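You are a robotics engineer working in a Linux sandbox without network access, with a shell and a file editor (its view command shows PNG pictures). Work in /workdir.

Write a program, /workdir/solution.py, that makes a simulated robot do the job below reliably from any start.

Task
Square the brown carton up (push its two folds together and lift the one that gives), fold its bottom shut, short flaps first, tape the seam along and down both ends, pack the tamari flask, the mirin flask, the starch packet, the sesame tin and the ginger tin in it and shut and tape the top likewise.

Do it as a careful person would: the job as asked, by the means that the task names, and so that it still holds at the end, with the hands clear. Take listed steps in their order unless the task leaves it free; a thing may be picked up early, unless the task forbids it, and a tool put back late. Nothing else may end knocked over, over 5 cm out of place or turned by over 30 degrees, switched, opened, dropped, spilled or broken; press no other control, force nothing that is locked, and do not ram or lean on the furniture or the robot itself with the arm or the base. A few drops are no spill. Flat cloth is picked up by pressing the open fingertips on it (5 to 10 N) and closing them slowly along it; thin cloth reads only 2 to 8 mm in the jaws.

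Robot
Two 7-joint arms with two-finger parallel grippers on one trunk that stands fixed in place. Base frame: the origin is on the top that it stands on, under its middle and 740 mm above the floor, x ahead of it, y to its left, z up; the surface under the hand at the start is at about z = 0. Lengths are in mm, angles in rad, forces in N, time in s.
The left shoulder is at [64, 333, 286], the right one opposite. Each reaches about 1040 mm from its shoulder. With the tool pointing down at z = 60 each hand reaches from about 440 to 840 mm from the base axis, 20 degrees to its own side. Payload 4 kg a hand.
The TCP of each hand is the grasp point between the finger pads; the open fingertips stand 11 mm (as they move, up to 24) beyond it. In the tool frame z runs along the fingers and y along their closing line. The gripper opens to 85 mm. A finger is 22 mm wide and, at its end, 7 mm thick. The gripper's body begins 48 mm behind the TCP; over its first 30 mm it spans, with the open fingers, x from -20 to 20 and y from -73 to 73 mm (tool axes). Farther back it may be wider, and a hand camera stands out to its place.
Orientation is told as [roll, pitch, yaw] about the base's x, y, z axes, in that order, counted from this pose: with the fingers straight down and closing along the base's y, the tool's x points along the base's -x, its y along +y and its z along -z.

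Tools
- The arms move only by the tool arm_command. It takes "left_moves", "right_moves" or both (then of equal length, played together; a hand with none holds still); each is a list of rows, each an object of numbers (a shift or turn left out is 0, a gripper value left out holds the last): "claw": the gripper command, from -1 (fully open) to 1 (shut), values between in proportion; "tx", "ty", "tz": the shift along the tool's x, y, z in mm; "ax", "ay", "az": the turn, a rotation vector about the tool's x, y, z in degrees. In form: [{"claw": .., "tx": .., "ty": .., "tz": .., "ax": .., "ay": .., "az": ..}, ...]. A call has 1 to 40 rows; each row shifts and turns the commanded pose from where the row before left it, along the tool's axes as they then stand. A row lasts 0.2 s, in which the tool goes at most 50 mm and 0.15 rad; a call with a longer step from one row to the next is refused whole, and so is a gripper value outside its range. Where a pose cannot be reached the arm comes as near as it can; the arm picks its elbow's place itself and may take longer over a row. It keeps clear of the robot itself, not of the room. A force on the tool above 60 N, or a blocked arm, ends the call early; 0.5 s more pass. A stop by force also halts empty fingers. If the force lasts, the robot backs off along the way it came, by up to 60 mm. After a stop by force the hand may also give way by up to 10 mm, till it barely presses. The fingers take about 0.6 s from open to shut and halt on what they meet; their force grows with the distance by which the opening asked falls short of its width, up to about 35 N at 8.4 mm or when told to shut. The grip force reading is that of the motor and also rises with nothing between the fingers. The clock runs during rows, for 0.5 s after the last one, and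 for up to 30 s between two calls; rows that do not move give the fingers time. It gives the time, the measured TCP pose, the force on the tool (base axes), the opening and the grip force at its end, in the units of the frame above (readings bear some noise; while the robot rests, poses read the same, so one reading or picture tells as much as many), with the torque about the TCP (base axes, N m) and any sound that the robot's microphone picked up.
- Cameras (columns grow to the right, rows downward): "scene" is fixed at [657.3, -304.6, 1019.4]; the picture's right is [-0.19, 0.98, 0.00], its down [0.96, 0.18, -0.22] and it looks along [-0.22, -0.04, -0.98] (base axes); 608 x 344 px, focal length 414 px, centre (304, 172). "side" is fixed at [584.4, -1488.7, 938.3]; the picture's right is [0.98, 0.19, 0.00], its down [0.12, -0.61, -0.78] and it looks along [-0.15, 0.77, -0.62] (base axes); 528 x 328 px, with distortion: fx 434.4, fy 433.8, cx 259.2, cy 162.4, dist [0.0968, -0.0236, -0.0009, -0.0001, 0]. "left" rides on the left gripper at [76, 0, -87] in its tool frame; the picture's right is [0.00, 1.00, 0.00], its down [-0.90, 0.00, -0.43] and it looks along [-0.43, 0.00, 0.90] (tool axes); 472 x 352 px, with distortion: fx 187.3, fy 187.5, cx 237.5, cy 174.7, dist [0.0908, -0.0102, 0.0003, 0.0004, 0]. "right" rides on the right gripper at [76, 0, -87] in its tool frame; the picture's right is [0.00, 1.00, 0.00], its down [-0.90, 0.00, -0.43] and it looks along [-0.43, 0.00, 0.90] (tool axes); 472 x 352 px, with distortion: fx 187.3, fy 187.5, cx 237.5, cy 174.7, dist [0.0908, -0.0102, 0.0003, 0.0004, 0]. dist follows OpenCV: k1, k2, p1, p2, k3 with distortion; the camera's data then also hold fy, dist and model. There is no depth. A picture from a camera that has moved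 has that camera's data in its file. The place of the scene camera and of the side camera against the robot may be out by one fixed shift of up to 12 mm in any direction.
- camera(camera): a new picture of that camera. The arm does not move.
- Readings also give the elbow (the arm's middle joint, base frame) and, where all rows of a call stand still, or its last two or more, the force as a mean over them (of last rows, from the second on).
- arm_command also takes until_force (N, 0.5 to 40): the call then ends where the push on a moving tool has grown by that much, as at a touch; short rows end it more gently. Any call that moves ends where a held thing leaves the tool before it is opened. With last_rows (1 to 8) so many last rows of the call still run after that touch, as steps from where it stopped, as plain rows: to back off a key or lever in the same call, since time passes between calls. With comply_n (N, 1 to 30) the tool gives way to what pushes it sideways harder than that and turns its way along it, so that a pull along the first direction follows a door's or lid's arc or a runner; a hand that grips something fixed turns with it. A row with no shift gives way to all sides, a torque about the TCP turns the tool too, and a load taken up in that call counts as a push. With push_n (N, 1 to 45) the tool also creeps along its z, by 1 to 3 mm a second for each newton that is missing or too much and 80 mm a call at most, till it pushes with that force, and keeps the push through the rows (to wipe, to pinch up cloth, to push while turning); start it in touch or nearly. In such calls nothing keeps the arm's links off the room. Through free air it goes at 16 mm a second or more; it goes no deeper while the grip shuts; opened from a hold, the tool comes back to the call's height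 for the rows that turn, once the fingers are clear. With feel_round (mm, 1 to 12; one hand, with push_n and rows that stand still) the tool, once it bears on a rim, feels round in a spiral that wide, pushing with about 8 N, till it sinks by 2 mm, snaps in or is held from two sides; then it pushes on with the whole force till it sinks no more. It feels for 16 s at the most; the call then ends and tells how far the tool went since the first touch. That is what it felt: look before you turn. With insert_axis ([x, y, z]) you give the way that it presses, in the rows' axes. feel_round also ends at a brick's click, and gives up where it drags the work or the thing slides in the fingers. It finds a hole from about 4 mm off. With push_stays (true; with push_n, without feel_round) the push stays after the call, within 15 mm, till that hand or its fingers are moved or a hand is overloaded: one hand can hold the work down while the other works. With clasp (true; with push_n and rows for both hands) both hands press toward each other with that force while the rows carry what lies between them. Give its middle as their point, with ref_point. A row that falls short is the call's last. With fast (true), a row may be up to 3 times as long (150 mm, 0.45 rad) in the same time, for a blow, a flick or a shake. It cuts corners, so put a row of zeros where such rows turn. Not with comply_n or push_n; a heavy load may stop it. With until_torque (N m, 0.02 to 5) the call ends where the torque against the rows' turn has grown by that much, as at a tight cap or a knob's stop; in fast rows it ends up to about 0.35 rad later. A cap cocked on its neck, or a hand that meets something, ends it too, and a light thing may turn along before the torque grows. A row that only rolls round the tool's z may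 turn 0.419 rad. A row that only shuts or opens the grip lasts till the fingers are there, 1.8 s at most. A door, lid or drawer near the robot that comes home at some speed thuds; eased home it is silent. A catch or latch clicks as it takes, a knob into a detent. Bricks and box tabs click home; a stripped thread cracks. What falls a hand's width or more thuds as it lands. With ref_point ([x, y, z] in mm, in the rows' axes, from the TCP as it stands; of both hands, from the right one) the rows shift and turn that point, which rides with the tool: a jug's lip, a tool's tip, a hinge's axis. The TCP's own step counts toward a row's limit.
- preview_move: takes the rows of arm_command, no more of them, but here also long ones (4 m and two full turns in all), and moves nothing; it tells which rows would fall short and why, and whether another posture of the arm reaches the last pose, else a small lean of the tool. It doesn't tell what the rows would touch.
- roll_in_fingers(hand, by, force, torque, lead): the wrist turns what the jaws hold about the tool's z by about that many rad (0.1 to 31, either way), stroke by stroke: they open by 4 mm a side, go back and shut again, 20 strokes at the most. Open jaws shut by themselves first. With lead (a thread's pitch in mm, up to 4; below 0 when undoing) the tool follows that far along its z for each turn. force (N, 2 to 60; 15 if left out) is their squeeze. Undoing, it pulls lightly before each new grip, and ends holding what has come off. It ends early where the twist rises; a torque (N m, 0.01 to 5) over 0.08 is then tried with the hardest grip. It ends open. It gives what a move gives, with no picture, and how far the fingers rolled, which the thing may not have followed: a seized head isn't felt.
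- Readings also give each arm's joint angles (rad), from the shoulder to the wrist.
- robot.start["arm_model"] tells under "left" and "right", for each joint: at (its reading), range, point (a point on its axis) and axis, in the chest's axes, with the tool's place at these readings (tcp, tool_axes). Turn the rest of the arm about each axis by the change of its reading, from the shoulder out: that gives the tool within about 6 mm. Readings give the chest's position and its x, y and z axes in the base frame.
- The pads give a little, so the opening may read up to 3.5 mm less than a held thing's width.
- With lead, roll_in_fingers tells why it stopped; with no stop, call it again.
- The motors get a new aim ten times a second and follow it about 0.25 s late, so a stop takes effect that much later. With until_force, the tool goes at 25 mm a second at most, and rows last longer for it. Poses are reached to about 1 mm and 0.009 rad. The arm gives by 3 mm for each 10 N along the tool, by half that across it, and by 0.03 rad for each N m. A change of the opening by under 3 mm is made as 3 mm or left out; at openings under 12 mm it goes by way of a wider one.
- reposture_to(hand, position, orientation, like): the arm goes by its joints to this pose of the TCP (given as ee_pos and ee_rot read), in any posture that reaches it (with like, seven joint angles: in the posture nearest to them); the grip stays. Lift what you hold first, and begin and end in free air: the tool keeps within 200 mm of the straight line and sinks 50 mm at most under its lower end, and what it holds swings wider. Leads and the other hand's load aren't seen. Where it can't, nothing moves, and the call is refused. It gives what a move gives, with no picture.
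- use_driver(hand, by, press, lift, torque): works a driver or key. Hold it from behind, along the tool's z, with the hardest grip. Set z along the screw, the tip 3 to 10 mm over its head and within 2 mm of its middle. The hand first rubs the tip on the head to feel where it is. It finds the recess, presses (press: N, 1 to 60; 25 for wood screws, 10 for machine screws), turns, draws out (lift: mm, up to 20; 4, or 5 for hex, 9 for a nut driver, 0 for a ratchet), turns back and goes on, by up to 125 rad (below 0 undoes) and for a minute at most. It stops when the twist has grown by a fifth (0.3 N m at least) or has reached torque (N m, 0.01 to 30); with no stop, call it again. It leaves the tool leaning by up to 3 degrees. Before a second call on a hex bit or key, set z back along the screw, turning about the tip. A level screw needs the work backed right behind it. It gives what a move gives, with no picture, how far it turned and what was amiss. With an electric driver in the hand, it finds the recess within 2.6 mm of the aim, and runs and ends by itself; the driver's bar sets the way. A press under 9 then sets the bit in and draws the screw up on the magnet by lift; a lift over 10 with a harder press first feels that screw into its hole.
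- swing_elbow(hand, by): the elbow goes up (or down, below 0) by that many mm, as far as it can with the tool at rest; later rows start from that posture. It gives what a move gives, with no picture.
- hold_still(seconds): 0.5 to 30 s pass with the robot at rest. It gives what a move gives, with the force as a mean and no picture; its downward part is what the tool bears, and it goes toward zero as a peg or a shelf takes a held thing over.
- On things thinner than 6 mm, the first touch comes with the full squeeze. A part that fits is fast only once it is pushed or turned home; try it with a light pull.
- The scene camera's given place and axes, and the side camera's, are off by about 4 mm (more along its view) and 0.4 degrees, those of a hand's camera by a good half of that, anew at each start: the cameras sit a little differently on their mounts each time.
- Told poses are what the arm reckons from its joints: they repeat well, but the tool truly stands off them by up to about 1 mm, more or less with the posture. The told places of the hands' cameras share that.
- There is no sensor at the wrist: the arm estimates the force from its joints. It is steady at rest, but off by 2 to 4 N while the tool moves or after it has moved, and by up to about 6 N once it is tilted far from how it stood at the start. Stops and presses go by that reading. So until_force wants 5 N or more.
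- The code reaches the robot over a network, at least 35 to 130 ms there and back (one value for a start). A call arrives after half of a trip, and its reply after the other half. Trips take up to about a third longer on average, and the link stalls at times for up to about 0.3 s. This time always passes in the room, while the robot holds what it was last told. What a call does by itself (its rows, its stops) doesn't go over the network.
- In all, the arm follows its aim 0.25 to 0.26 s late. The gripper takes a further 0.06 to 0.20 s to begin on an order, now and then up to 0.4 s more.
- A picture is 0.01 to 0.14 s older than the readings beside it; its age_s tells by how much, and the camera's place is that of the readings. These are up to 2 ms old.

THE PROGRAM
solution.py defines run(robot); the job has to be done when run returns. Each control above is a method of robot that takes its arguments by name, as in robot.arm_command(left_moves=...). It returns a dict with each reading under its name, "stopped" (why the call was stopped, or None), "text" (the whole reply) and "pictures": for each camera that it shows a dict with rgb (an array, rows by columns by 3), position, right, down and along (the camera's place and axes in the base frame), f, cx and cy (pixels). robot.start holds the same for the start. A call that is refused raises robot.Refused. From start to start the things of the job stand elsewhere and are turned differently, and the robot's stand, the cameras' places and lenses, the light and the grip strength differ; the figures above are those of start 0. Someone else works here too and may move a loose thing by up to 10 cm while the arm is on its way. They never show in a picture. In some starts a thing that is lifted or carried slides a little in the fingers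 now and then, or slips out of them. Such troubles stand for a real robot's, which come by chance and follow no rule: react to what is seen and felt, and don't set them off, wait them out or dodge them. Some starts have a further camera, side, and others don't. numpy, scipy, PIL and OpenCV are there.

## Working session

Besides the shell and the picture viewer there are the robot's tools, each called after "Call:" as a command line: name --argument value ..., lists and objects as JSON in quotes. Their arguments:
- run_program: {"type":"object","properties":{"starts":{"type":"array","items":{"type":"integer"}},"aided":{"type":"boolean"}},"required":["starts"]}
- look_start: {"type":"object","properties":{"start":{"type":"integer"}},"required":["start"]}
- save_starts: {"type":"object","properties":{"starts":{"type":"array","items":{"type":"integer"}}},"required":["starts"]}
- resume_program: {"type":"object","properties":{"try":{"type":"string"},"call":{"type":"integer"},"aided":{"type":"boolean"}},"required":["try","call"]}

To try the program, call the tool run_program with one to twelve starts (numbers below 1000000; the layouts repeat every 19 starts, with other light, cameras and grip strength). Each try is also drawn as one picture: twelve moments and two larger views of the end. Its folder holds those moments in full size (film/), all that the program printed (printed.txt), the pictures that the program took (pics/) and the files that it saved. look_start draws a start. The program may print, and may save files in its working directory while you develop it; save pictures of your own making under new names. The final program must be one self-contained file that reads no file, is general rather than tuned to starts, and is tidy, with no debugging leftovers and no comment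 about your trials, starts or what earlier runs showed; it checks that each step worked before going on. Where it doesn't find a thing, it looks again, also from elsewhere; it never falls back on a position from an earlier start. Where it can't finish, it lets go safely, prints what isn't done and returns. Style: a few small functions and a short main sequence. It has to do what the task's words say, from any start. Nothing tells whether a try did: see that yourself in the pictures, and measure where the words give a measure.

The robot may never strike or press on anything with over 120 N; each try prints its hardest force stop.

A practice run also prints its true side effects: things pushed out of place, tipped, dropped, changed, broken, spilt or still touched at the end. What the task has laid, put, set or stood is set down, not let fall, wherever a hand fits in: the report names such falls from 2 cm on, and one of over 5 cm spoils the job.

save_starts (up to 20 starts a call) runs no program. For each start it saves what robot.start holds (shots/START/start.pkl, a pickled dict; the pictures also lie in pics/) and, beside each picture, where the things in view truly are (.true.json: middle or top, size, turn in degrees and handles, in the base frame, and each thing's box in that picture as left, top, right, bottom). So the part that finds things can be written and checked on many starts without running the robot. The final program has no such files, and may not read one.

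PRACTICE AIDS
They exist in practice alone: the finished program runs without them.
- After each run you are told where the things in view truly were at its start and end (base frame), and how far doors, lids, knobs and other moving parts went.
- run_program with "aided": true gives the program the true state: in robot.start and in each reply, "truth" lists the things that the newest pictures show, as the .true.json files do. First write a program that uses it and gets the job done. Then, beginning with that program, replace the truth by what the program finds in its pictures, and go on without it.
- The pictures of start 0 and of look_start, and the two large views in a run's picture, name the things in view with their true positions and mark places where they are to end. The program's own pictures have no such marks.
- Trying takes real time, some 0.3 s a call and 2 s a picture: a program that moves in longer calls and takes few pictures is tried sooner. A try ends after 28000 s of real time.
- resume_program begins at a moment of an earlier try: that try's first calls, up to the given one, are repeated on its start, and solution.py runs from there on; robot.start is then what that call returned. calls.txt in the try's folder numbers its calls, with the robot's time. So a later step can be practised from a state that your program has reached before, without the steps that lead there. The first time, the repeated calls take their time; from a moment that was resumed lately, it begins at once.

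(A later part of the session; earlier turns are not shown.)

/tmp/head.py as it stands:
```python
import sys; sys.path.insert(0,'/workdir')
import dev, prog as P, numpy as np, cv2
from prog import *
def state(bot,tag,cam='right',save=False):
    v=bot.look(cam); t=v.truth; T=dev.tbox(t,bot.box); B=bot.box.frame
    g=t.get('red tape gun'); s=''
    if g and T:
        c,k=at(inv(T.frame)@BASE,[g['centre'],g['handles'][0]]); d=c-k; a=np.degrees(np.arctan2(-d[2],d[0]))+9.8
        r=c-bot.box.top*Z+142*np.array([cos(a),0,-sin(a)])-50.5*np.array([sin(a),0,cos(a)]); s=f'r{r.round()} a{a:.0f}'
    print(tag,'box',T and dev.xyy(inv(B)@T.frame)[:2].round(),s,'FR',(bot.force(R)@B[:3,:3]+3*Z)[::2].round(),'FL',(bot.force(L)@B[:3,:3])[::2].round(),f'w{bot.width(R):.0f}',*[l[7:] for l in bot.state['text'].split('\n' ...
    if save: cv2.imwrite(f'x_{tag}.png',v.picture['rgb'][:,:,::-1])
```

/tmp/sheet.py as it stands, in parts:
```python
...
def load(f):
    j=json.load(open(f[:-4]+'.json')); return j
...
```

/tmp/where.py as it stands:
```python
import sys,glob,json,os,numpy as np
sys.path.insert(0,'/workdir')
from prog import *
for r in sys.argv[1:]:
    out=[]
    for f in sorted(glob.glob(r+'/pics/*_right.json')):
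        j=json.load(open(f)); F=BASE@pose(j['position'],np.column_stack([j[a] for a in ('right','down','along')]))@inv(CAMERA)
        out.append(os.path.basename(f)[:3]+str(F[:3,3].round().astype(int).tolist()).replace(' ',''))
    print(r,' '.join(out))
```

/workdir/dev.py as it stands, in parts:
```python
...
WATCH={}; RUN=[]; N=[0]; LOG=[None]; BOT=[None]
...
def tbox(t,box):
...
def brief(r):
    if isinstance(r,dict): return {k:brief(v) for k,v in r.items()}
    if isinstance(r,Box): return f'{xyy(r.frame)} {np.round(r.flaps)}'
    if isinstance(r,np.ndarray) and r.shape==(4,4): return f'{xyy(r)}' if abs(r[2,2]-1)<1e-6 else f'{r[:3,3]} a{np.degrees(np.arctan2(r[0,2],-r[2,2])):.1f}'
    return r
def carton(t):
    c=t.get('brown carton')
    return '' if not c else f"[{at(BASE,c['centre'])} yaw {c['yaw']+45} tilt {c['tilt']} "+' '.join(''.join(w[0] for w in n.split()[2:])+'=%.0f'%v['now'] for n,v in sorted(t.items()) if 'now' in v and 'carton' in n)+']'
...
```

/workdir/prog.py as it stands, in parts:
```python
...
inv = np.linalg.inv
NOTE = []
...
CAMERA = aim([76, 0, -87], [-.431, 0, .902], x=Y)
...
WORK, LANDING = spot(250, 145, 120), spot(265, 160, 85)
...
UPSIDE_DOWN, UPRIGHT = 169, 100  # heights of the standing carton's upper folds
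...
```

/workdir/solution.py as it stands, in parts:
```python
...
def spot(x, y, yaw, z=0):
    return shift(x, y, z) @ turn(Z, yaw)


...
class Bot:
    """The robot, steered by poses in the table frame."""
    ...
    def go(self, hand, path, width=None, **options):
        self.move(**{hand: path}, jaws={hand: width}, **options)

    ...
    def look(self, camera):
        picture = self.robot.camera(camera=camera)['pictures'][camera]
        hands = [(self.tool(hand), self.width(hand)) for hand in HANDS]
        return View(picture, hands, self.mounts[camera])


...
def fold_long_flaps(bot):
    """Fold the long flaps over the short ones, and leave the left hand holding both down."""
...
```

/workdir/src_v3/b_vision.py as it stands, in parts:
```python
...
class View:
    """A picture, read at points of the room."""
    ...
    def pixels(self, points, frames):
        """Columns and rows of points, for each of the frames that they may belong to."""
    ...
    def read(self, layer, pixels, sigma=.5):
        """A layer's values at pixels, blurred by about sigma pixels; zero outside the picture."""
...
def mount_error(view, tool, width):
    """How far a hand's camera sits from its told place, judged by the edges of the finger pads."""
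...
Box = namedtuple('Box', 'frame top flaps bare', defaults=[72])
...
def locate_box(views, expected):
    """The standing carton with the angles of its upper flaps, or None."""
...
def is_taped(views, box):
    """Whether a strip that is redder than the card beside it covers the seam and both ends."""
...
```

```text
Stopped: the tape does not hold the seam. Not done: shutting and taping its top, putting the tape gun back.

start 453: the program ran to its end; ended at 1058 s after 416 calls; force stops 0; side effects: none; picture: runs/121_start453/film.png
truly, at the start (base frame, mm): brown carton middle [438.0, -588.0, 2.0], turned -59.0 degrees; tamari flask middle [179.0, -423.0, 17.0], turned 146.0 degrees; brown carton inside top [402.0, -610.0, 74.0], turned -59.0 degrees; mirin flask middle [292.0, -426.0, 17.0], turned -53.0 degrees; starch packet middle [363.0, -367.0, 18.0], turned -59.0 degrees; sesame tin middle [287.0, -304.0, 19.0], turned -45.0 degrees; ginger tin middle [490.0, -398.0, 20.0], turned -13.0 degrees; brown carton left bottom flap middle [354.0, -604.0, 8.0], turned to 0.0 degrees (shut 90.0, open 0.0); brown carton left wall middle [422.0, -563.0, 8.0], turned to 2.0 degrees (shut 90.0, open 0.0); brown carton front bottom flap middle [366.0, -632.0, 2.0], turned to 0.0 degrees (shut 90.0, open 0.0); brown carton back bottom flap middle [439.0, -751.0, 11.0], turned to 0.0 degrees (shut 90.0, open 0.0); brown carton back wall middle [511.0, -708.0, 11.0], turned to 178.0 degrees (shut 90.0, open 0.0); brown carton left top flap middle [490.0, -521.0, 8.0], turned to 0.0 degrees (shut 90.0, open 0.0); brown carton front top flap middle [509.0, -545.0, 2.0], turned to 0.0 degrees (shut 90.0, open 0.0); brown carton back top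 flap middle [582.0, -664.0, 11.0], turned to 0.0 degrees (shut 90.0, open 0.0); red tape gun middle [698.0, -720.0, 29.0], turned 46.0 degrees
truly, at the end (base frame, mm): brown carton middle [211.0, -57.0, 50.0], turned 74.0 degrees; tamari flask middle [302.0, 2.0, 24.0], turned -9.0 degrees; mirin flask middle [295.0, -47.0, 24.0], turned 165.0 degrees; starch packet middle [270.0, -144.0, 25.0], turned 164.0 degrees; ginger tin middle [315.0, -95.0, 25.0], turned 83.0 degrees; red tape gun middle [701.0, -718.0, 29.0], turned 45.0 degrees; brown carton right top flap middle [299.0, -12.0, 94.0], turned to 90.0 degrees (shut 90.0, open 0.0); chicken chunk middle [891.0, -870.0, 20.0], turned -163.0 degrees; brown carton front top flap middle [245.0, -67.0, 98.0], turned to 90.3 degrees (shut 90.0, open 0.0); brown carton back top flap middle [315.0, -84.0, 98.0], turned to 90.3 degrees (shut 90.0, open 0.0); chicken chunk middle [840.0, -921.0, 20.0], turned 135.0 degrees; skewer brace middle [963.0, -802.0, 7.0], turned 15.0 degrees; brown carton right wall middle [308.0, 22.0, 50.0], turned to 88.6 degrees (shut 90.0, open 0.0); brown carton left top flap middle [261.0, -139.0, 94.0], turned to 90.0 degrees (shut 90.0, open 0.0); carton leaflet middle [762.0, -354.0, 133.0], turned -41.0 degrees; brown carton back wall middle [350.0, -94.0, 50.0], turned to 91.4 degrees (shut 90.0, open 0.0)
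truly, parts that move: brown carton left bottom flap turns from 90 (shut) to 0 (open) degrees: 0 at the start, 0 to 129.6 on the way, 89.7 at the end; brown carton left wall turns from 90 (shut) to 0 (open) degrees: 2 at the start, 2 to 134.6 on the way, 88.6 at the end; brown carton front bottom flap turns from 90 (shut) to 0 (open) degrees: 0 at the start, -2.8 to 90.5 on the way, 90 at the end; brown carton back bottom flap turns from 90 (shut) to 0 (open) degrees: 0 at the start, -61.2 to 90.3 on the way, 90 at the end; brown carton back wall turns from 90 (shut) to 0 (open) degrees: 178 at the start, 45.4 to 178 on the way, 91.4 at the end; brown carton left top flap turns from 90 (shut) to 0 (open) degrees: 0 at the start, -1.1 to 129.1 on the way, 90 at the end; brown carton front top flap turns from 90 (shut) to 0 (open) degrees: 0 at the start, -56 to 91 on the way, 90.3 at the end; brown carton back top flap turns from 90 (shut) to 0 (open) degrees: 0 at the start, -52.4 to 90.3 on the way, 90.3 at the end
The carton is packed and taped shut.
```

```bash
cd /workdir; for s in 439 443 452; do echo == $s; ls runs/121_start$s/pics | grep png | wc -l; done; python /tmp/where.py runs/121_start439 | tail -22; tail -45 runs/121_start439/calls.txt | awk '{printf "%s %s %s; ",$1,$2,substr($4,1,3)}'; echo; python /tmp/where.py runs/121_start443 | tail -50; sed -n '/^def in_sight/,$p' src/b_vision.py
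```

```text
== 439
34
== 443
29
== 452
167
runs/121_start439 000[743,-122,302] 008[702,-172,362] 010[845,-92,366] 013[960,-235,167] 025[941,-213,169] 050[342,101,368] 095[341,102,368] 109[341,102,368] 129[342,102,368] 132[925,-122,358] 134[906,-57,287] 138[1107,80,201] 143[958,13,202] 147[965,-115,141] 153[817,-75,196] 156[180,250,429] 162[209,191,371] 164[288,49,353] 177[818,-76,197] 189[342,101,368] 195[341,102,438] 201[341,101,368] 207[341,101,438]
131 345.8 arm; 132 347.4 arm; 133 347.4 cam; 134 351.3 arm; 135 351.4 cam; 136 355.3 arm; 137 358.1 arm; 138 360.8 arm; 139 362.6 arm; 140 364.7 arm; 141 366.8 arm; 142 370.0 arm; 143 373.3 arm; 144 374.6 arm; 145 376.5 arm; 146 378.8 arm; 147 378.9 cam; 148 381.4 arm; 149 383.9 arm; 150 385.6 arm; 151 387.2 arm; 152 388.3 arm; 153 397.3 rep; 154 398.1 arm; 155 407.8 rep; 156 408.0 cam; 157 408.0 cam; 158 409.1 arm; 159 410.5 rep; 160 411.2 arm; 161 412.6 rep; 162 412.7 cam; 163 412.8 cam; 164 413.8 arm; 165 415.2 rep; 166 415.9 arm; 167 417.3 rep; 168 417.3 cam; 169 417.4 cam; 170 418.5 arm; 171 419.8 rep; 172 420.6 arm; 173 421.9 rep; 174 422.0 cam; 175 422.1 cam; 
runs/121_start443 000[627,-37,333] 008[702,-173,363] 010[844,-92,366] 013[825,69,169] 025[806,70,168] 038[811,69,169] 040[777,71,169] 053[755,71,168] 078[341,101,368] 122[341,101,368] 139[341,101,368] 152[341,102,368] 171[340,102,368] 176[341,102,438] 184[340,102,368] 205[340,102,368] 225[340,102,368]
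def in_sight(points, eye, panels):
    """Which points no panel hides from the eye."""
    free = np.ones(points.shape[:-1], bool)
    for a, b, _, d in panels:
        axes = inv(np.column_stack([b - a, d - a, unit(np.cross(b - a, d - a))]))
        source, ends = axes @ (eye - a), (points - a) @ axes.T
        hits = source + (ends - source) * source[2] / (source[2] - ends[..., 2:] + 1e-9)
        free &= (ends[..., 2] * np.sign(source[2]) > -3) | (np.abs(hits[..., :2] - .5).max(axis=-1) > .5)
    return free


def locate_box(views, expected):
    """The standing carton with the angles of its upper flaps, or None."""
    def sighted(outlines, others):
        """The lines of some alternative outlines, and per view which of them can be seen."""
        lines = np.array([trace(outline, 15) for outline in outlines])
        middles = lines.mean(axis=2)
        return lines, [in_sight(middles, at(inv(frame), view.eye), others)
                       & (view.read('free', view.pixels(middles, frame))[..., 0] > .5) for view in views]

    def support(lines, shown, frames, slack):
        return sum((view.edge_fit(lines, frames, slack) * seen).sum(axis=-1)
                   for view, seen in zip(views, shown))

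    def flap_choices(side, changes):
        others = walls + [panel(top, other, flaps[other]) for other in range(4) if other != side]
        return sighted([panel(top, side, flaps[side] + change, expected.bare) for change in changes], others)

    def rate(frames, slack):
        total = sum(support(*part, frames, slack).max(axis=1) for part in parts)
        return total / (sum(np.mean(shown, axis=1).sum() for _, shown in parts) + 20)

    frame, top, flaps = expected.frame, expected.top, list(expected.flaps)
    walls = [panel(top, side) for side in range(4)]
    rounds = (110, 11, 28, [0]), (12, 4, 6, range(-9, 10, 3)), (4, 2, 2, range(-4, 5, 2))
    for reach, step, swing, play in rounds:
        panels = walls + [panel(top, side, flaps[side]) for side in range(4)]
        parts = [sighted([wall], panels) for wall in walls] + [flap_choices(side, play) for side in range(4)]
        frame, rating = best_frame(rate, frame, reach, step, swing, step / 2)
        for side in (2, 3) if min(flaps[2:]) > 45 else (2, 3, 0, 1):
            changes = np.arange(-90, 91, 2) - flaps[side]
            fits = support(*flap_choices(side, changes), frame[None], step / 3)[0]
            flaps[side] += changes[np.argmax(fits - np.abs(changes) / 15)]
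    NOTE.append(rating)
    return expected._replace(frame=frame, flaps=tuple(flaps)) if rating > .35 else None


def contents(view, box):
    """The tones inside the open carton, as a map with a cell every 2 mm."""
    grid = np.moveaxis(np.mgrid[-100:101:2, -70:71:2, 35:36], 0, -1)[:, :, 0]
    return view.read('tones', view.pixels(grid, box.frame), 1)


def has_gained(before, after):
    """Whether a patch of a good's size differs between two such maps, however they are nudged."""
    after = after - np.median(after - before, axis=(0, 1))
    nudged = [np.roll(before, cells - 2, (0, 1)) for cells in np.argwhere(np.ones((5, 5)))]
    change = np.linalg.norm(after - nudged, axis=-1).min(axis=0)[2:-2, 2:-2]
    NOTE.append(cv2.blur(np.minimum(change, .3), (15, 15)).max())
    return cv2.blur(np.minimum(change, .3), (15, 15)).max() > .18


def is_taped(views, box):
    """Whether a strip that is redder than the card beside it covers the seam and both ends."""
    def redness(view, point):
        reds = view.read('tones', view.pixels(point + np.outer([-10, 10, -46, 46], Y), frame), 1)[:, 1]
        return reds[:2].min() - reds[2:].mean()

    def covered(points, normal):
        """Whether tape shows at all of the points but one, which glare may hide."""
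        facing = [view for view in views if (at(inv(frame), view.eye) - points[0]) @ normal > 0]
        NOTE.append(sorted(max(redness(view, point) for view in facing) for point in points)[1])
        return sum(all(redness(view, point) < .035 for view in facing) for point in points) <= 1

    frame, top = box.frame, box.top
    ends = [covered([(104 * side, 0, top - drop) for drop in (18, 25, 32, 39)], side * X) for side in (1, -1)]
    return covered([(x, 0, top) for x in range(-90, 71, 20)], Z) and all(ends)
```

View /workdir/runs/121_start439/film.png

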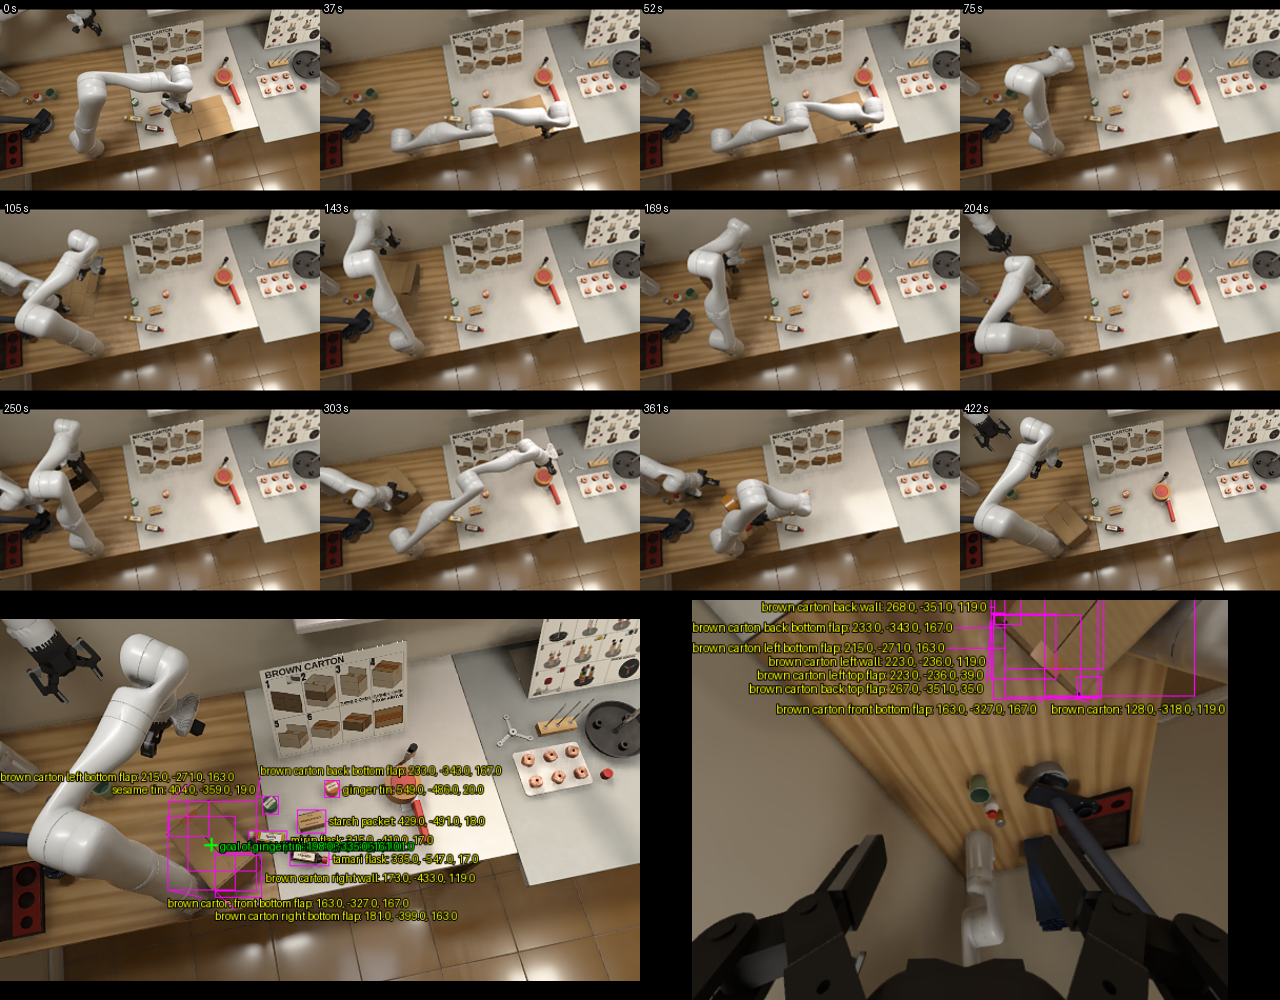

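View /workdir/runs/121_start443/film.png

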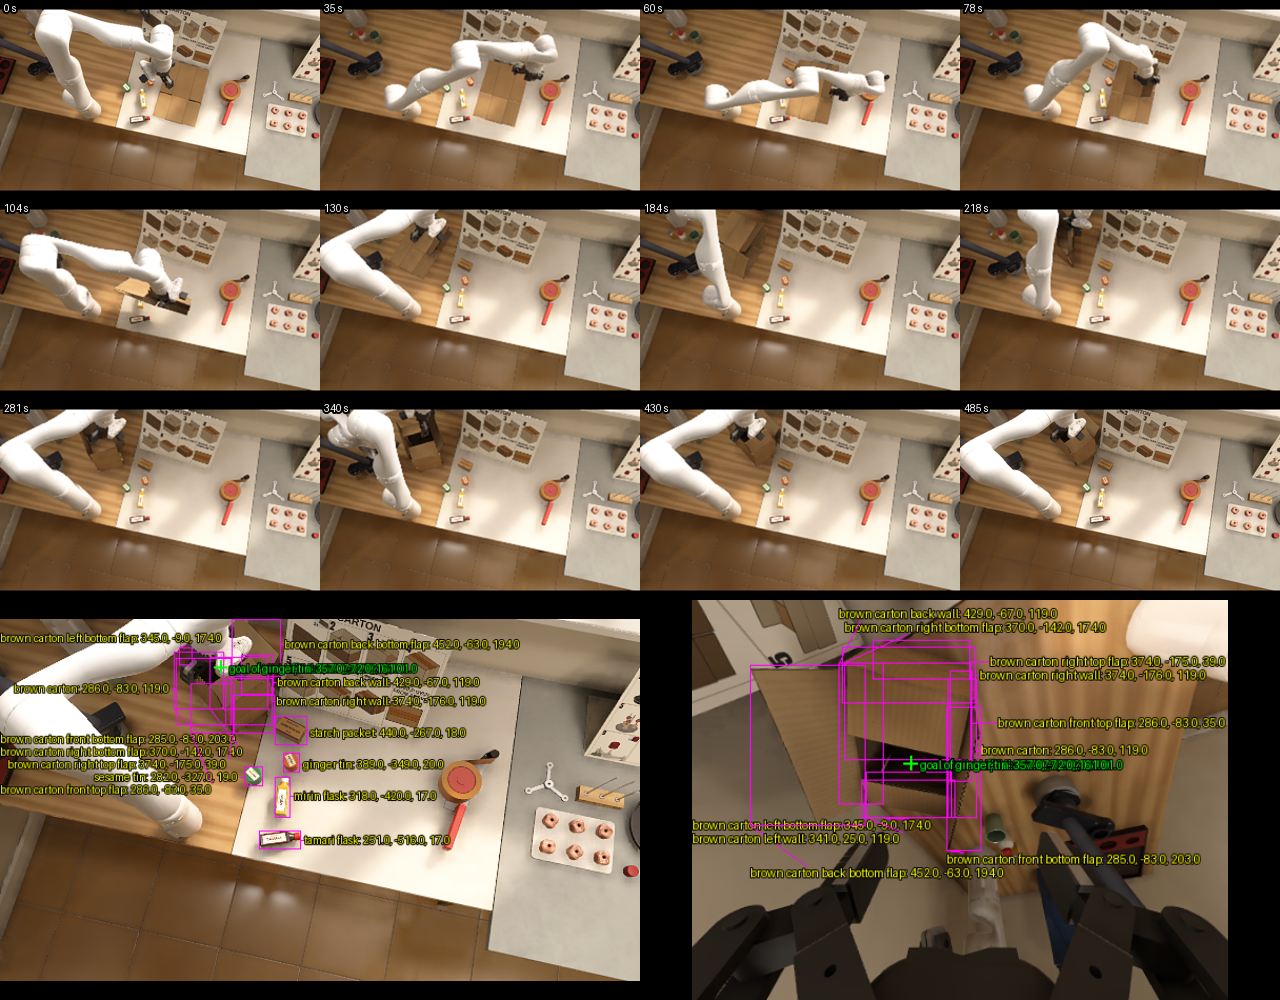

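```bash
cd /workdir; cat > /tmp/m.py <<'E'
import sys,cv2,glob,numpy as np
out,cols=sys.argv[1],int(sys.argv[2]); ims=[]
for f in sys.argv[3:]:
    im=cv2.resize(cv2.imread(f),(400,298)); cv2.putText(im,f.split('start')[1].replace('pics/',''),(3,14),0,.5,(0,255,0),1); ims.append(im)
while len(ims)%cols: ims.append(ims[0]*0)
cv2.imwrite(out,np.vstack([np.hstack(ims[i:i+cols]) for i in range(0,len(ims),cols)]))
E
ls runs/121_start443/pics/*.png | xargs -n1 basename | tr '\n' ' '; echo; ls runs/121_start439/film; python /tmp/where.py runs/121_start452 | tr ' ' '\n' | tail -75 | tr '\n' ' '
P=runs/121_start443/pics; python /tmp/m.py v/a.png 4 $P/12[12]*.png $P/13[89]*.png $P/15[12]*.png $P/17[0156]*.png $P/18[34]*.png
P=runs/121_start439/pics; python /tmp/m.py v/b.png 4 $P/12[89]*.png $P/153*.png $P/156*.png $P/162*.png $P/164*.png $P/177*.png $P/189*.png; sed -n 125,175p runs/121_start443/calls.txt | awk '{printf "%s %s %s; ",$1,$2,substr($4,1,3)}'
```

```text
000_left.png 000_right.png 000_scene.png 000_side.png 008_right.png 010_right.png 013_right.png 025_right.png 038_right.png 040_right.png 053_right.png 077_left.png 078_right.png 121_left.png 122_right.png 138_left.png 139_right.png 151_left.png 152_right.png 170_left.png 171_right.png 175_left.png 176_right.png 183_left.png 184_right.png 204_left.png 205_right.png 224_left.png 225_right.png 
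00_0s.png
01_37s.png
02_52s.png
03_75s.png
04_105s.png
05_143s.png
06_169s.png
07_204s.png
08_250s.png
09_303s.png
10_361s.png
11_422s.png
348[817,-76,195] 351[196,220,428] 356[227,163,379] 358[305,24,353] 371[818,-76,197] 382[342,101,367] 385[325,12,259] 404[342,101,368] 408[463,-143,363] 410[605,-62,366] 425[341,100,368] 436[341,101,368] 440[301,171,227] 443[548,-220,147] 451[262,147,244] 458[297,172,227] 459[297,172,227] 462[725,112,147] 471[266,197,260] 479[298,172,226] 480[298,172,226] 483[648,-84,149] 491[267,213,247] 498[299,174,227] 499[299,174,227] 503[657,25,151] 511[301,157,254] 518[299,175,227] 519[299,174,227] 522[570,-131,153] 530[205,168,256] 538[298,176,226] 544[341,101,368] 556[341,101,368] 570[342,101,368] 583[341,101,368] 600[342,101,367] 603[968,-118,141] 609[818,-76,196] 612[184,250,360] 617[216,193,311] 619[296,55,284] 632[817,-73,197] 642[341,101,368] 645[319,47,190] 653[342,100,368] 661[342,100,368] 664[967,-118,141] 671[817,-76,196] 674[183,248,359] 679[214,191,310] 681[296,53,284] 693[818,-73,198] 704[341,100,367] 707[320,46,189] 715[341,101,367] 723[341,101,367] 726[967,-119,141] 732[818,-75,195] 735[187,247,359] 740[217,191,310] 742[296,53,284] 755[817,-73,195] 765[341,101,368] 768[321,45,190] 776[342,101,368] 784[342,101,368] 787[968,-118,141] 794[818,-75,196] 797[184,246,359] 802[219,190,310] 804[298,52,284] 816[817,-75,197] 826[341,100,367] 829[322,44,189] 125 326.4 rep; 126 327.7 arm; 127 339.5 rep; 128 341.6 arm; 129 348.4 arm; 130 350.7 arm; 131 352.7 arm; 132 357.6 arm; 133 360.1 arm; 134 361.4 arm; 135 362.6 arm; 136 364.1 arm; 137 374.6 rep; 138 374.8 cam; 139 375.0 cam; 140 376.2 arm; 141 377.7 rep; 142 377.8 cam; 143 378.0 cam; 144 379.4 arm; 145 381.6 arm; 146 382.5 arm; 147 383.9 rep; 148 384.9 arm; 149 394.7 rep; 150 394.9 cam; 151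 395.0 cam; 152 397.5 arm; 153 410.8 rep; 154 412.1 rep; 155 413.4 rep; 156 414.6 arm; 157 415.7 rep; 158 417.1 arm; 159 430.3 rep; 160 430.5 cam; 161 430.6 cam; 162 433.5 arm; 163 446.8 rep; 164 448.1 rep; 165 449.4 rep; 166 450.6 arm; 167 451.8 rep; 168 453.2 arm; 169 466.3 rep; 170 466.5 cam; 171 466.6 cam; 172 469.1 arm; 173 482.3 rep; 174 483.8 rep; 175 485.1 rep; 
```

View /workdir/v/a.png

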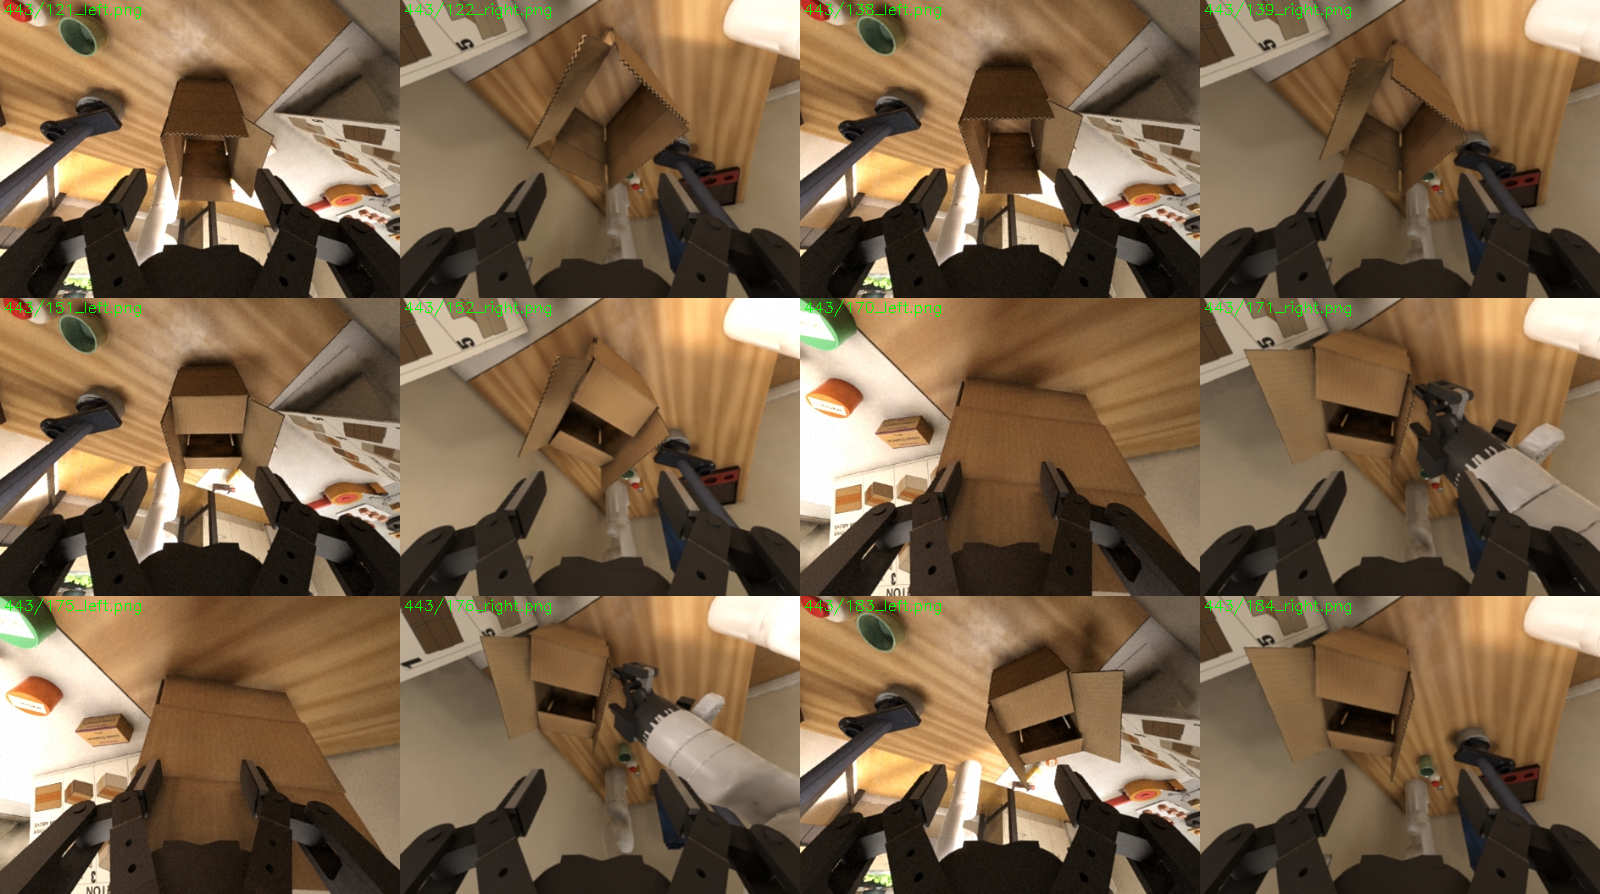

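View /workdir/v/b.png

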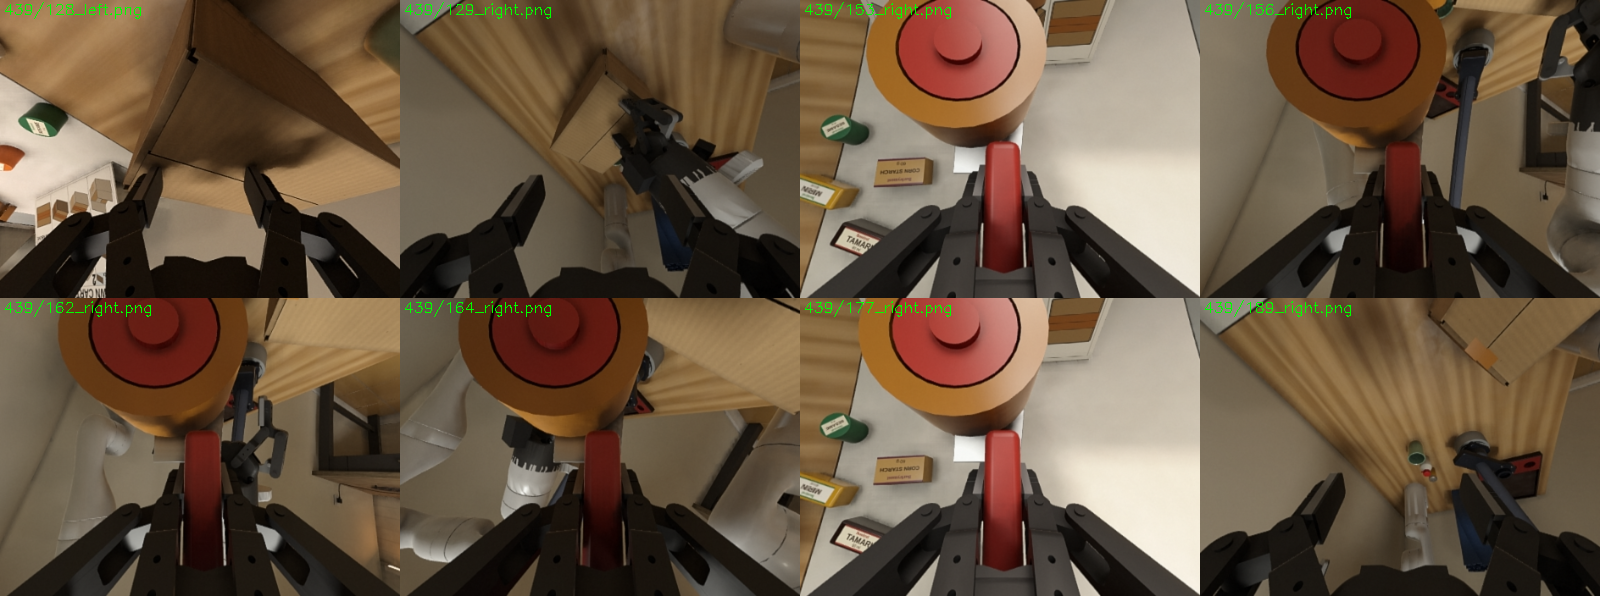

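```bash
cd /workdir; P=runs/121_start452/pics; python /tmp/where.py runs/121_start452 | tr ' ' '\n' | head -40 | tr '\n' ' '; python /tmp/m.py v/a.png 4 $P/38[45]*.png $P/64[45]*.png $P/70[67]*.png $P/82[89]*.png; cat /tmp/sheet.py; sed -n 1,148p src/b_vision.py | grep -n "class View" -A42; cat runs/121_start452/pics/645_right.json | head -c 600
```

```text
runs/121_start452 000[752,-43,241] 008[703,-173,363] 010[844,-93,366] 013[935,-131,168] 025[933,-110,169] 050[342,100,368] 096[341,100,368] 110[342,101,368] 130[342,100,368] 133[925,-122,358] 135[906,-58,288] 139[1122,46,201] 144[958,12,200] 148[968,-118,141] 154[817,-76,196] 157[183,245,429] 163[214,188,379] 165[296,50,353] 179[817,-74,196] 190[342,100,368] 193[311,39,259] 201[341,101,368] 210[341,101,368] 213[967,-118,141] 220[817,-76,196] 223[189,242,429] 228[216,183,379] 230[294,43,353] 243[818,-75,196] 255[342,101,368] 258[315,32,259] 266[341,101,368] 274[341,101,368] 278[968,-118,141] 284[817,-76,196] 287[192,231,428] 293[221,173,379] 295[298,34,352] 308[818,-77,194] import sys,glob,json,os,cv2,numpy as np
sys.path.insert(0,'/workdir')
import prog as P
def load(f):
    j=json.load(open(f[:-4]+'.json')); return j
rows=[]
for run in sys.argv[1:]:
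    fs=sorted(glob.glob(run+'/pics/*_right.png')); tiles=[]
    for f in fs:
        j=load(f); n=int(os.path.basename(f)[:3]); pos=P.at(P.BASE,j['position'])
        l=f'{run}/pics/{n-1:03d}_left.png'
        if os.path.exists(l) and abs(pos[2]-230)<14 and pos[1]<40 or os.path.exists(l) and abs(pos[2]-299)<8 and pos[1]<40:
            for g in (l,f):
                im=cv2.imread(g); h,w=im.shape[:2]
                im=im[h//2-150:h//2+50,w//2-100:w//2+100] if g==l else im[h//2-175:h//2+65,w//2-120:w//2+120]
                tiles.append(cv2.resize(im,(200,200),interpolation=cv2.INTER_AREA))
    tiles=(tiles+[np.zeros((200,200,3),np.uint8)]*4)[:4]
    r=np.hstack(tiles); cv2.putText(r,run.split('start')[-1],(2,14),0,.55,(0,255,255),2); rows.append(r)
if len(rows)%2: rows.append(rows[0]*0)
cv2.imwrite('/workdir/v/a.png',np.vstack([np.hstack(rows[i:i+2]) for i in range(0,len(rows),2)]))
14:class View:
15-    """A picture, read at points of the room."""
16-
17-    def __init__(self, picture, hands=(), mount=0):
18-        self.picture, self.layers = picture, {}
19-        axes = np.column_stack([picture[axis] for axis in ('right', 'down', 'along')])
20-        self.frame = BASE @ pose(picture['position'], axes) @ shift(mount)
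21-        self.eye = self.frame[:3, 3]
22-        self.tones = tones(picture['rgb'])
23-        self.free = np.ones(self.tones.shape[:2], np.float32)
24-        for tool, width in hands:
25-            self.mask(*hand_balls(tool, width))
26-        slopes = blur(np.log(picture['rgb'].astype(np.float32) + 15), .7)
27-        gx, gy = (cv2.Sobel(slopes, -1, *order, scale=1 / 8) for order in ((1, 0), (0, 1)))
28-        strength = np.sqrt((gx * gx + gy * gy).sum(axis=2) + 1e-9)
29-        doubled = np.dstack([(gx * gx - gy * gy).sum(axis=2), (2 * gx * gy).sum(axis=2)])
30-        self.edges = doubled * (self.free / strength / (blur(strength, 3) + .02))[..., None]
31-
32-    def mask(self, centres, radii):
33-        """Blank out what these balls hide."""
34-        depths = at(inv(self.frame), centres)[:, 2]
35-        for pixel, radius, depth in zip(self.pixels(centres, pose(0)), radii, depths):
36-            if depth > radius + 30:
37-                size = int((radius + 5) * self.picture['f'] / depth)
38-                cv2.circle(self.free, pixel.astype(int).tolist(), size, 0, -1)
39-
40-    def pixels(self, points, frames):
41-        """Columns and rows of points, for each of the frames that they may belong to."""
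42-        picture, to_camera = self.picture, (inv(self.frame) @ frames).astype(np.float32)
43-        flat = np.reshape(points, (-1, 3)).astype(np.float32)
44-        x, y, z = np.moveaxis(to_camera[..., :3, :3] @ flat.T + to_camera[..., :3, 3:], -2, 0)
45-        x, y = x / np.maximum(z, 1), y / np.maximum(z, 1)
46-        k1, k2 = np.float32(picture.get('dist', (0, 0))[:2])
47-        square = np.minimum(x * x + y * y, 4)
48-        scale = picture['f'] * (1 + k1 * square + k2 * square ** 2)
49-        pixels = np.stack([x * scale + picture['cx'], y * scale + picture['cy']], axis=-1)
50-        return pixels.reshape(*np.shape(frames)[:-2], *np.shape(points)[:-1], 2).astype(np.float32)
51-
52-    def read(self, layer, pixels, sigma=.5):
53-        """A layer's values at pixels, blurred by about sigma pixels; zero outside the picture."""
54-        key = layer, round(2 * np.log2(max(sigma, .5)))
55-        if key not in self.layers:
56-            self.layers[key] = blur(getattr(self, layer), 2 ** (key[1] / 2))
{"position": [300.1, -292.8, 229.8], "right": [-0.924, -0.3821, 0.0012], "down": [-0.2224, 0.5404, 0.8115], "along": [-0.3108, 0.7496, -0.5844], "f": 187.3, "cx": 237.5, "cy": 174.7, "fy": 187.5, "dist": [0.0908, -0.0102, 0.0003, 0.0004, 0], "model": "radial", "age_s": 0.047}
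```

View /workdir/v/a.png

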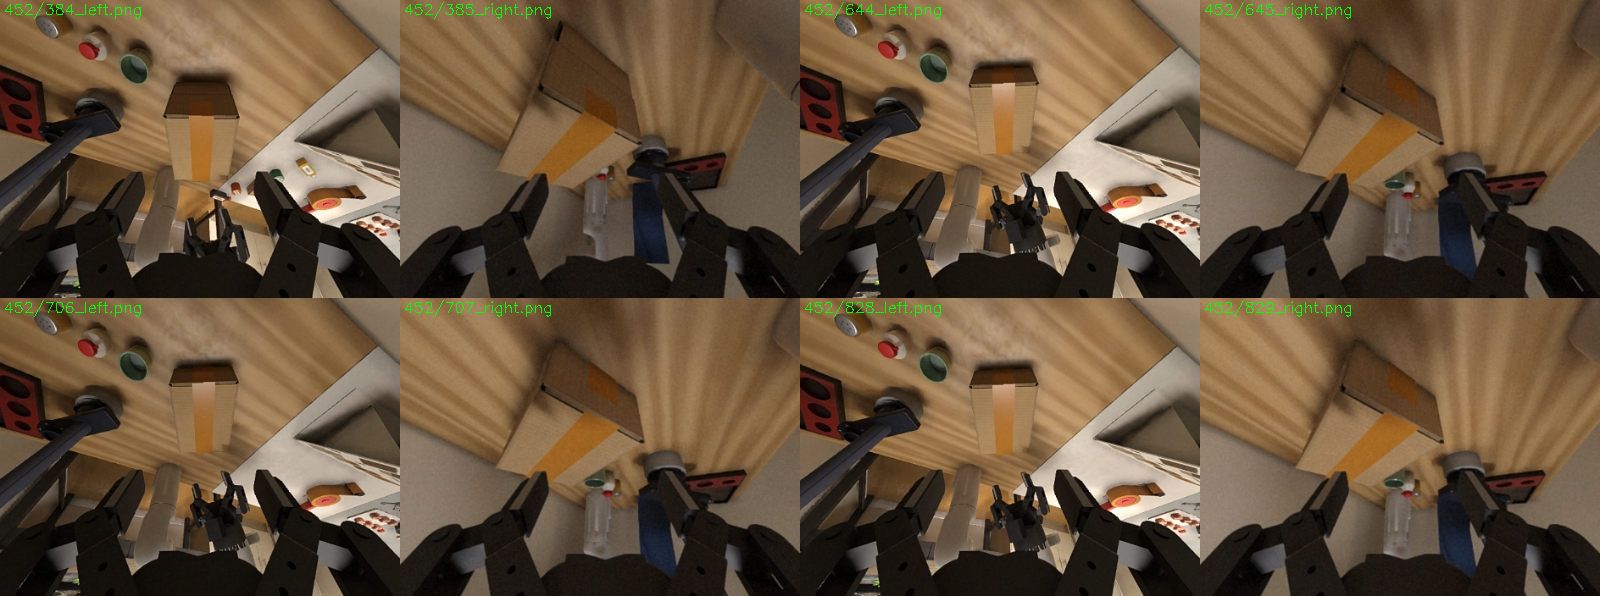

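```bash
cd /workdir; cat > /tmp/off.py <<'E'
import sys,json,glob,pickle; sys.path.insert(0,'/workdir')
import prog as P
from prog import *
np.set_printoptions(precision=2,suppress=True,linewidth=200)
def pic(run,n,h):
    f=f'/workdir/runs/{run}/pics/{n:03d}_{h}'; j=json.load(open(f+'.json')); j['rgb']=cv2.imread(f+'.png')[:,:,::-1].copy(); return j
def tool(p): return View(p).frame@inv(CAMERA)
M={}
def mounts(run):
    if run not in M: M[run]={h:mount_error(View(pic(run,0,h)),tool(pic(run,0,h)),85) for h in HANDS}
    return M[run]
def views(run,n,wl=85):
    ps=[pic(run,n-1,L),pic(run,n,R)]; hs=[(tool(ps[0]),wl),(tool(ps[1]),85)]
    return [View(p,hs,mounts(run)[h]) for p,h in zip(ps,HANDS)]
def xyy(F): return np.array([F[0,3],F[1,3],np.degrees(np.arctan2(F[1,0],F[0,0]))])
def show(b): return b and (xyy(b.frame).round(1).tolist(),np.round(b.flaps).tolist(),round(float(P.NOTE[-1]),2))
E
cat > /tmp/o1.py <<'E'
import sys; sys.path.insert(0,'/tmp')
from off import *
r='121_start443'; b=Box(WORK,UPSIDE_DOWN,(0,0,0,-26))
b=locate_box(views(r,122),b); print(show(b))
b=locate_box(views(r,139),b._replace(frame=WORK)); print(show(b))
b=locate_box(views(r,152),b._replace(flaps=(70,70,*b.flaps[2:]))); print(show(b))
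pickle.dump((tuple(b),mounts(r)),open('/tmp/b443.pkl','wb'))
r='121_start439'; b=Box(WORK,UPSIDE_DOWN,(0,0,0,-26))
b=locate_box(views(r,95),b); print(show(b))
b=locate_box(views(r,109),b._replace(flaps=(70,70,*b.flaps[2:]))); print(show(b))
c=locate_box(views(r,129,65),b._replace(flaps=(90,)*4)); print(show(c))
pickle.dump((tuple(b),tuple(c),mounts(r)),open('/tmp/b439.pkl','wb'))
r='121_start452'
for n,m,top in ((190,193,169),(255,258,169),(382,385,169),(642,645,100),(704,707,100),(826,829,100)):
    b=locate_box(views(r,n),Box(WORK,top,(90,)*4,48)); s=show(b); v=views(r,m); t=is_taped(v,b); print(s,t,np.array(P.NOTE[-3:]))
    for w in v: print('   ',np.array([(lambda q:q[:2].min()-q[2:].mean())(w.read('tones',w.pixels(np.array([x,0,top])+np.outer([-10,10,-46,46],Y),b.frame),1)[:,1]) for x in range(-90,71,20)]))
E
python /tmp/o1.py; sed -n 1,13p src/b_vision.py; sed -n 118,135p runs/121_start439/calls.txt | awk '{printf "%s %s %s; ",$1,$2,substr($4,1,3)}'; sed -n 100,126p runs/121_start443/calls.txt | awk '{printf "%s %s %s; ",$1,$2,substr($4,1,3)}'
```

```text
([263.9, 115.2, 119.8], [-4, 4, 0, -34], 0.48)
([257.3, 145.4, 124.4], [-4, 0, 0, -38], 0.49)
([256.9, 146.0, 121.7], [74, 72, 0, -34], 0.52)
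([248.0, 145.8, 119.4], [0, 0, 0, -28], 0.57)
([246.2, 149.8, 118.4], [72, 70, 0, -26], 0.51)
([241.9, 143.3, 119.0], [90, 90, 90, 90], 0.53)
([243.4, 138.5, 117.2], [90, 90, 90, 90], 0.65) False [ 0.14 -0.01  0.19]
    [0.19 0.2  0.19 0.2  0.19 0.18 0.17 0.15 0.12]
    [0.21 0.21 0.2  0.21 0.19 0.2  0.19 0.19 0.03]
([248.8, 131.9, 117.3], [90, 90, 90, 90], 0.62) False [ 0.13 -0.01  0.18]
    [0.19 0.19 0.2  0.19 0.19 0.19 0.17 0.16 0.13]
    [0.21 0.2  0.2  0.2  0.2  0.2  0.19 0.18 0.01]
([256.6, 111.0, 118.0], [90, 90, 90, 90], 0.64) True [0.15 0.18 0.19]
    [0.19 0.19 0.19 0.2  0.19 0.18 0.18 0.17 0.15]
    [0.22 0.2  0.2  0.2  0.2  0.19 0.19 0.19 0.02]
([248.1, 142.9, 120.2], [90, 90, 90, 90], 0.6) False [ 0.11 -0.01  0.18]
    [0.18 0.18 0.18 0.18 0.17 0.16 0.14 0.11 0.06]
    [0.21 0.19 0.19 0.19 0.2  0.2  0.21 0.18 0.04]
([248.6, 142.1, 120.1], [90, 90, 90, 90], 0.6) False [ 0.12 -0.01  0.18]
    [0.18 0.18 0.18 0.18 0.18 0.15 0.14 0.1  0.06]
    [0.21 0.19 0.2  0.2  0.2  0.19 0.2  0.18 0.04]
([251.0, 139.5, 120.0], [90, 90, 90, 90], 0.59) False [0.11 0.01 0.19]
    [0.18 0.18 0.18 0.17 0.18 0.16 0.14 0.11 0.07]
    [0.2  0.19 0.19 0.19 0.19 0.2  0.19 0.19 0.03]

# ---------------------------------------------------------------- seeing

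def tones(rgb):
    """Lightness and two colour differences; exposure and colour cast only add constants to them."""
    mix = np.float32([[.15, 1, 0], [.3, -1, -1], [.05, 0, 1]])
    return np.log(np.asarray(rgb, np.float32) + 15) @ mix


def blur(image, sigma):
    return cv2.GaussianBlur(image, (0, 0), sigma)


118 321.0 rep; 119 321.0 cam; 120 322.0 arm; 121 324.9 arm; 122 326.1 arm; 123 327.8 arm; 124 330.1 arm; 125 330.1 cam; 126 331.5 arm; 127 335.7 arm; 128 335.8 cam; 129 337.7 arm; 130 340.5 arm; 131 345.8 arm; 132 347.4 arm; 133 347.4 cam; 134 351.3 arm; 135 351.4 cam; 100 259.6 rep; 101 261.1 arm; 102 263.3 arm; 103 266.0 arm; 104 267.2 arm; 105 268.3 arm; 106 269.7 arm; 107 281.1 rep; 108 282.3 arm; 109 286.7 rep; 110 286.8 cam; 111 287.0 cam; 112 289.5 arm; 113 292.8 rep; 114 295.6 rep; 115 299.4 arm; 116 303.3 arm; 117 305.3 arm; 118 306.8 arm; 119 310.1 rep; 120 311.6 arm; 121 314.3 rep; 122 314.4 cam; 123 314.6 cam; 124 317.1 arm; 125 326.4 rep; 126 327.7 arm; 
```

```bash
cd /workdir; python - <<'E'
import pickle,sys,cv2,numpy as np
pickle.dump(pickle.load(open('/tmp/b443.pkl','rb'))[-1],open('runs/121_start443/mounts.pkl','wb'))
pickle.dump(pickle.load(open('/tmp/b439.pkl','rb'))[-1],open('runs/121_start439/mounts.pkl','wb'))
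ims=[cv2.resize(cv2.imread(f'runs/121_start452/pics/{n}_right.png')[40:200,180:320],(350,400),interpolation=cv2.INTER_CUBIC) for n in (193,385,645,829)]
cv2.imwrite('v/a.png',np.clip(np.hstack(ims)*1.6,0,255))
E
cat > /tmp/t1.py <<'E'
def main(robot):
    bot=Bot(robot); bot.box=Box(spot(256.9,146,121.7),UPSIDE_DOWN,(74,72,0,-34)); dev.WATCH['fold_long_flaps']='right'
    t={}
    for c in HANDS: t.update(bot.look(c).truth)
    print(dev.brief(dev.tbox(t,bot.box)),dev.carton(t))
    P.fold_long_flaps(bot)
def run(robot): dev.RUN.append('121_start443'); dev.go(robot,main)
E
cat /tmp/head.py /tmp/t1.py > solution.py
```

```text
[ WARN:0@0.051] global loadsave.cpp:1063 imwrite_ Unsupported depth image for selected encoder is fallbacked to CV_8U.
```

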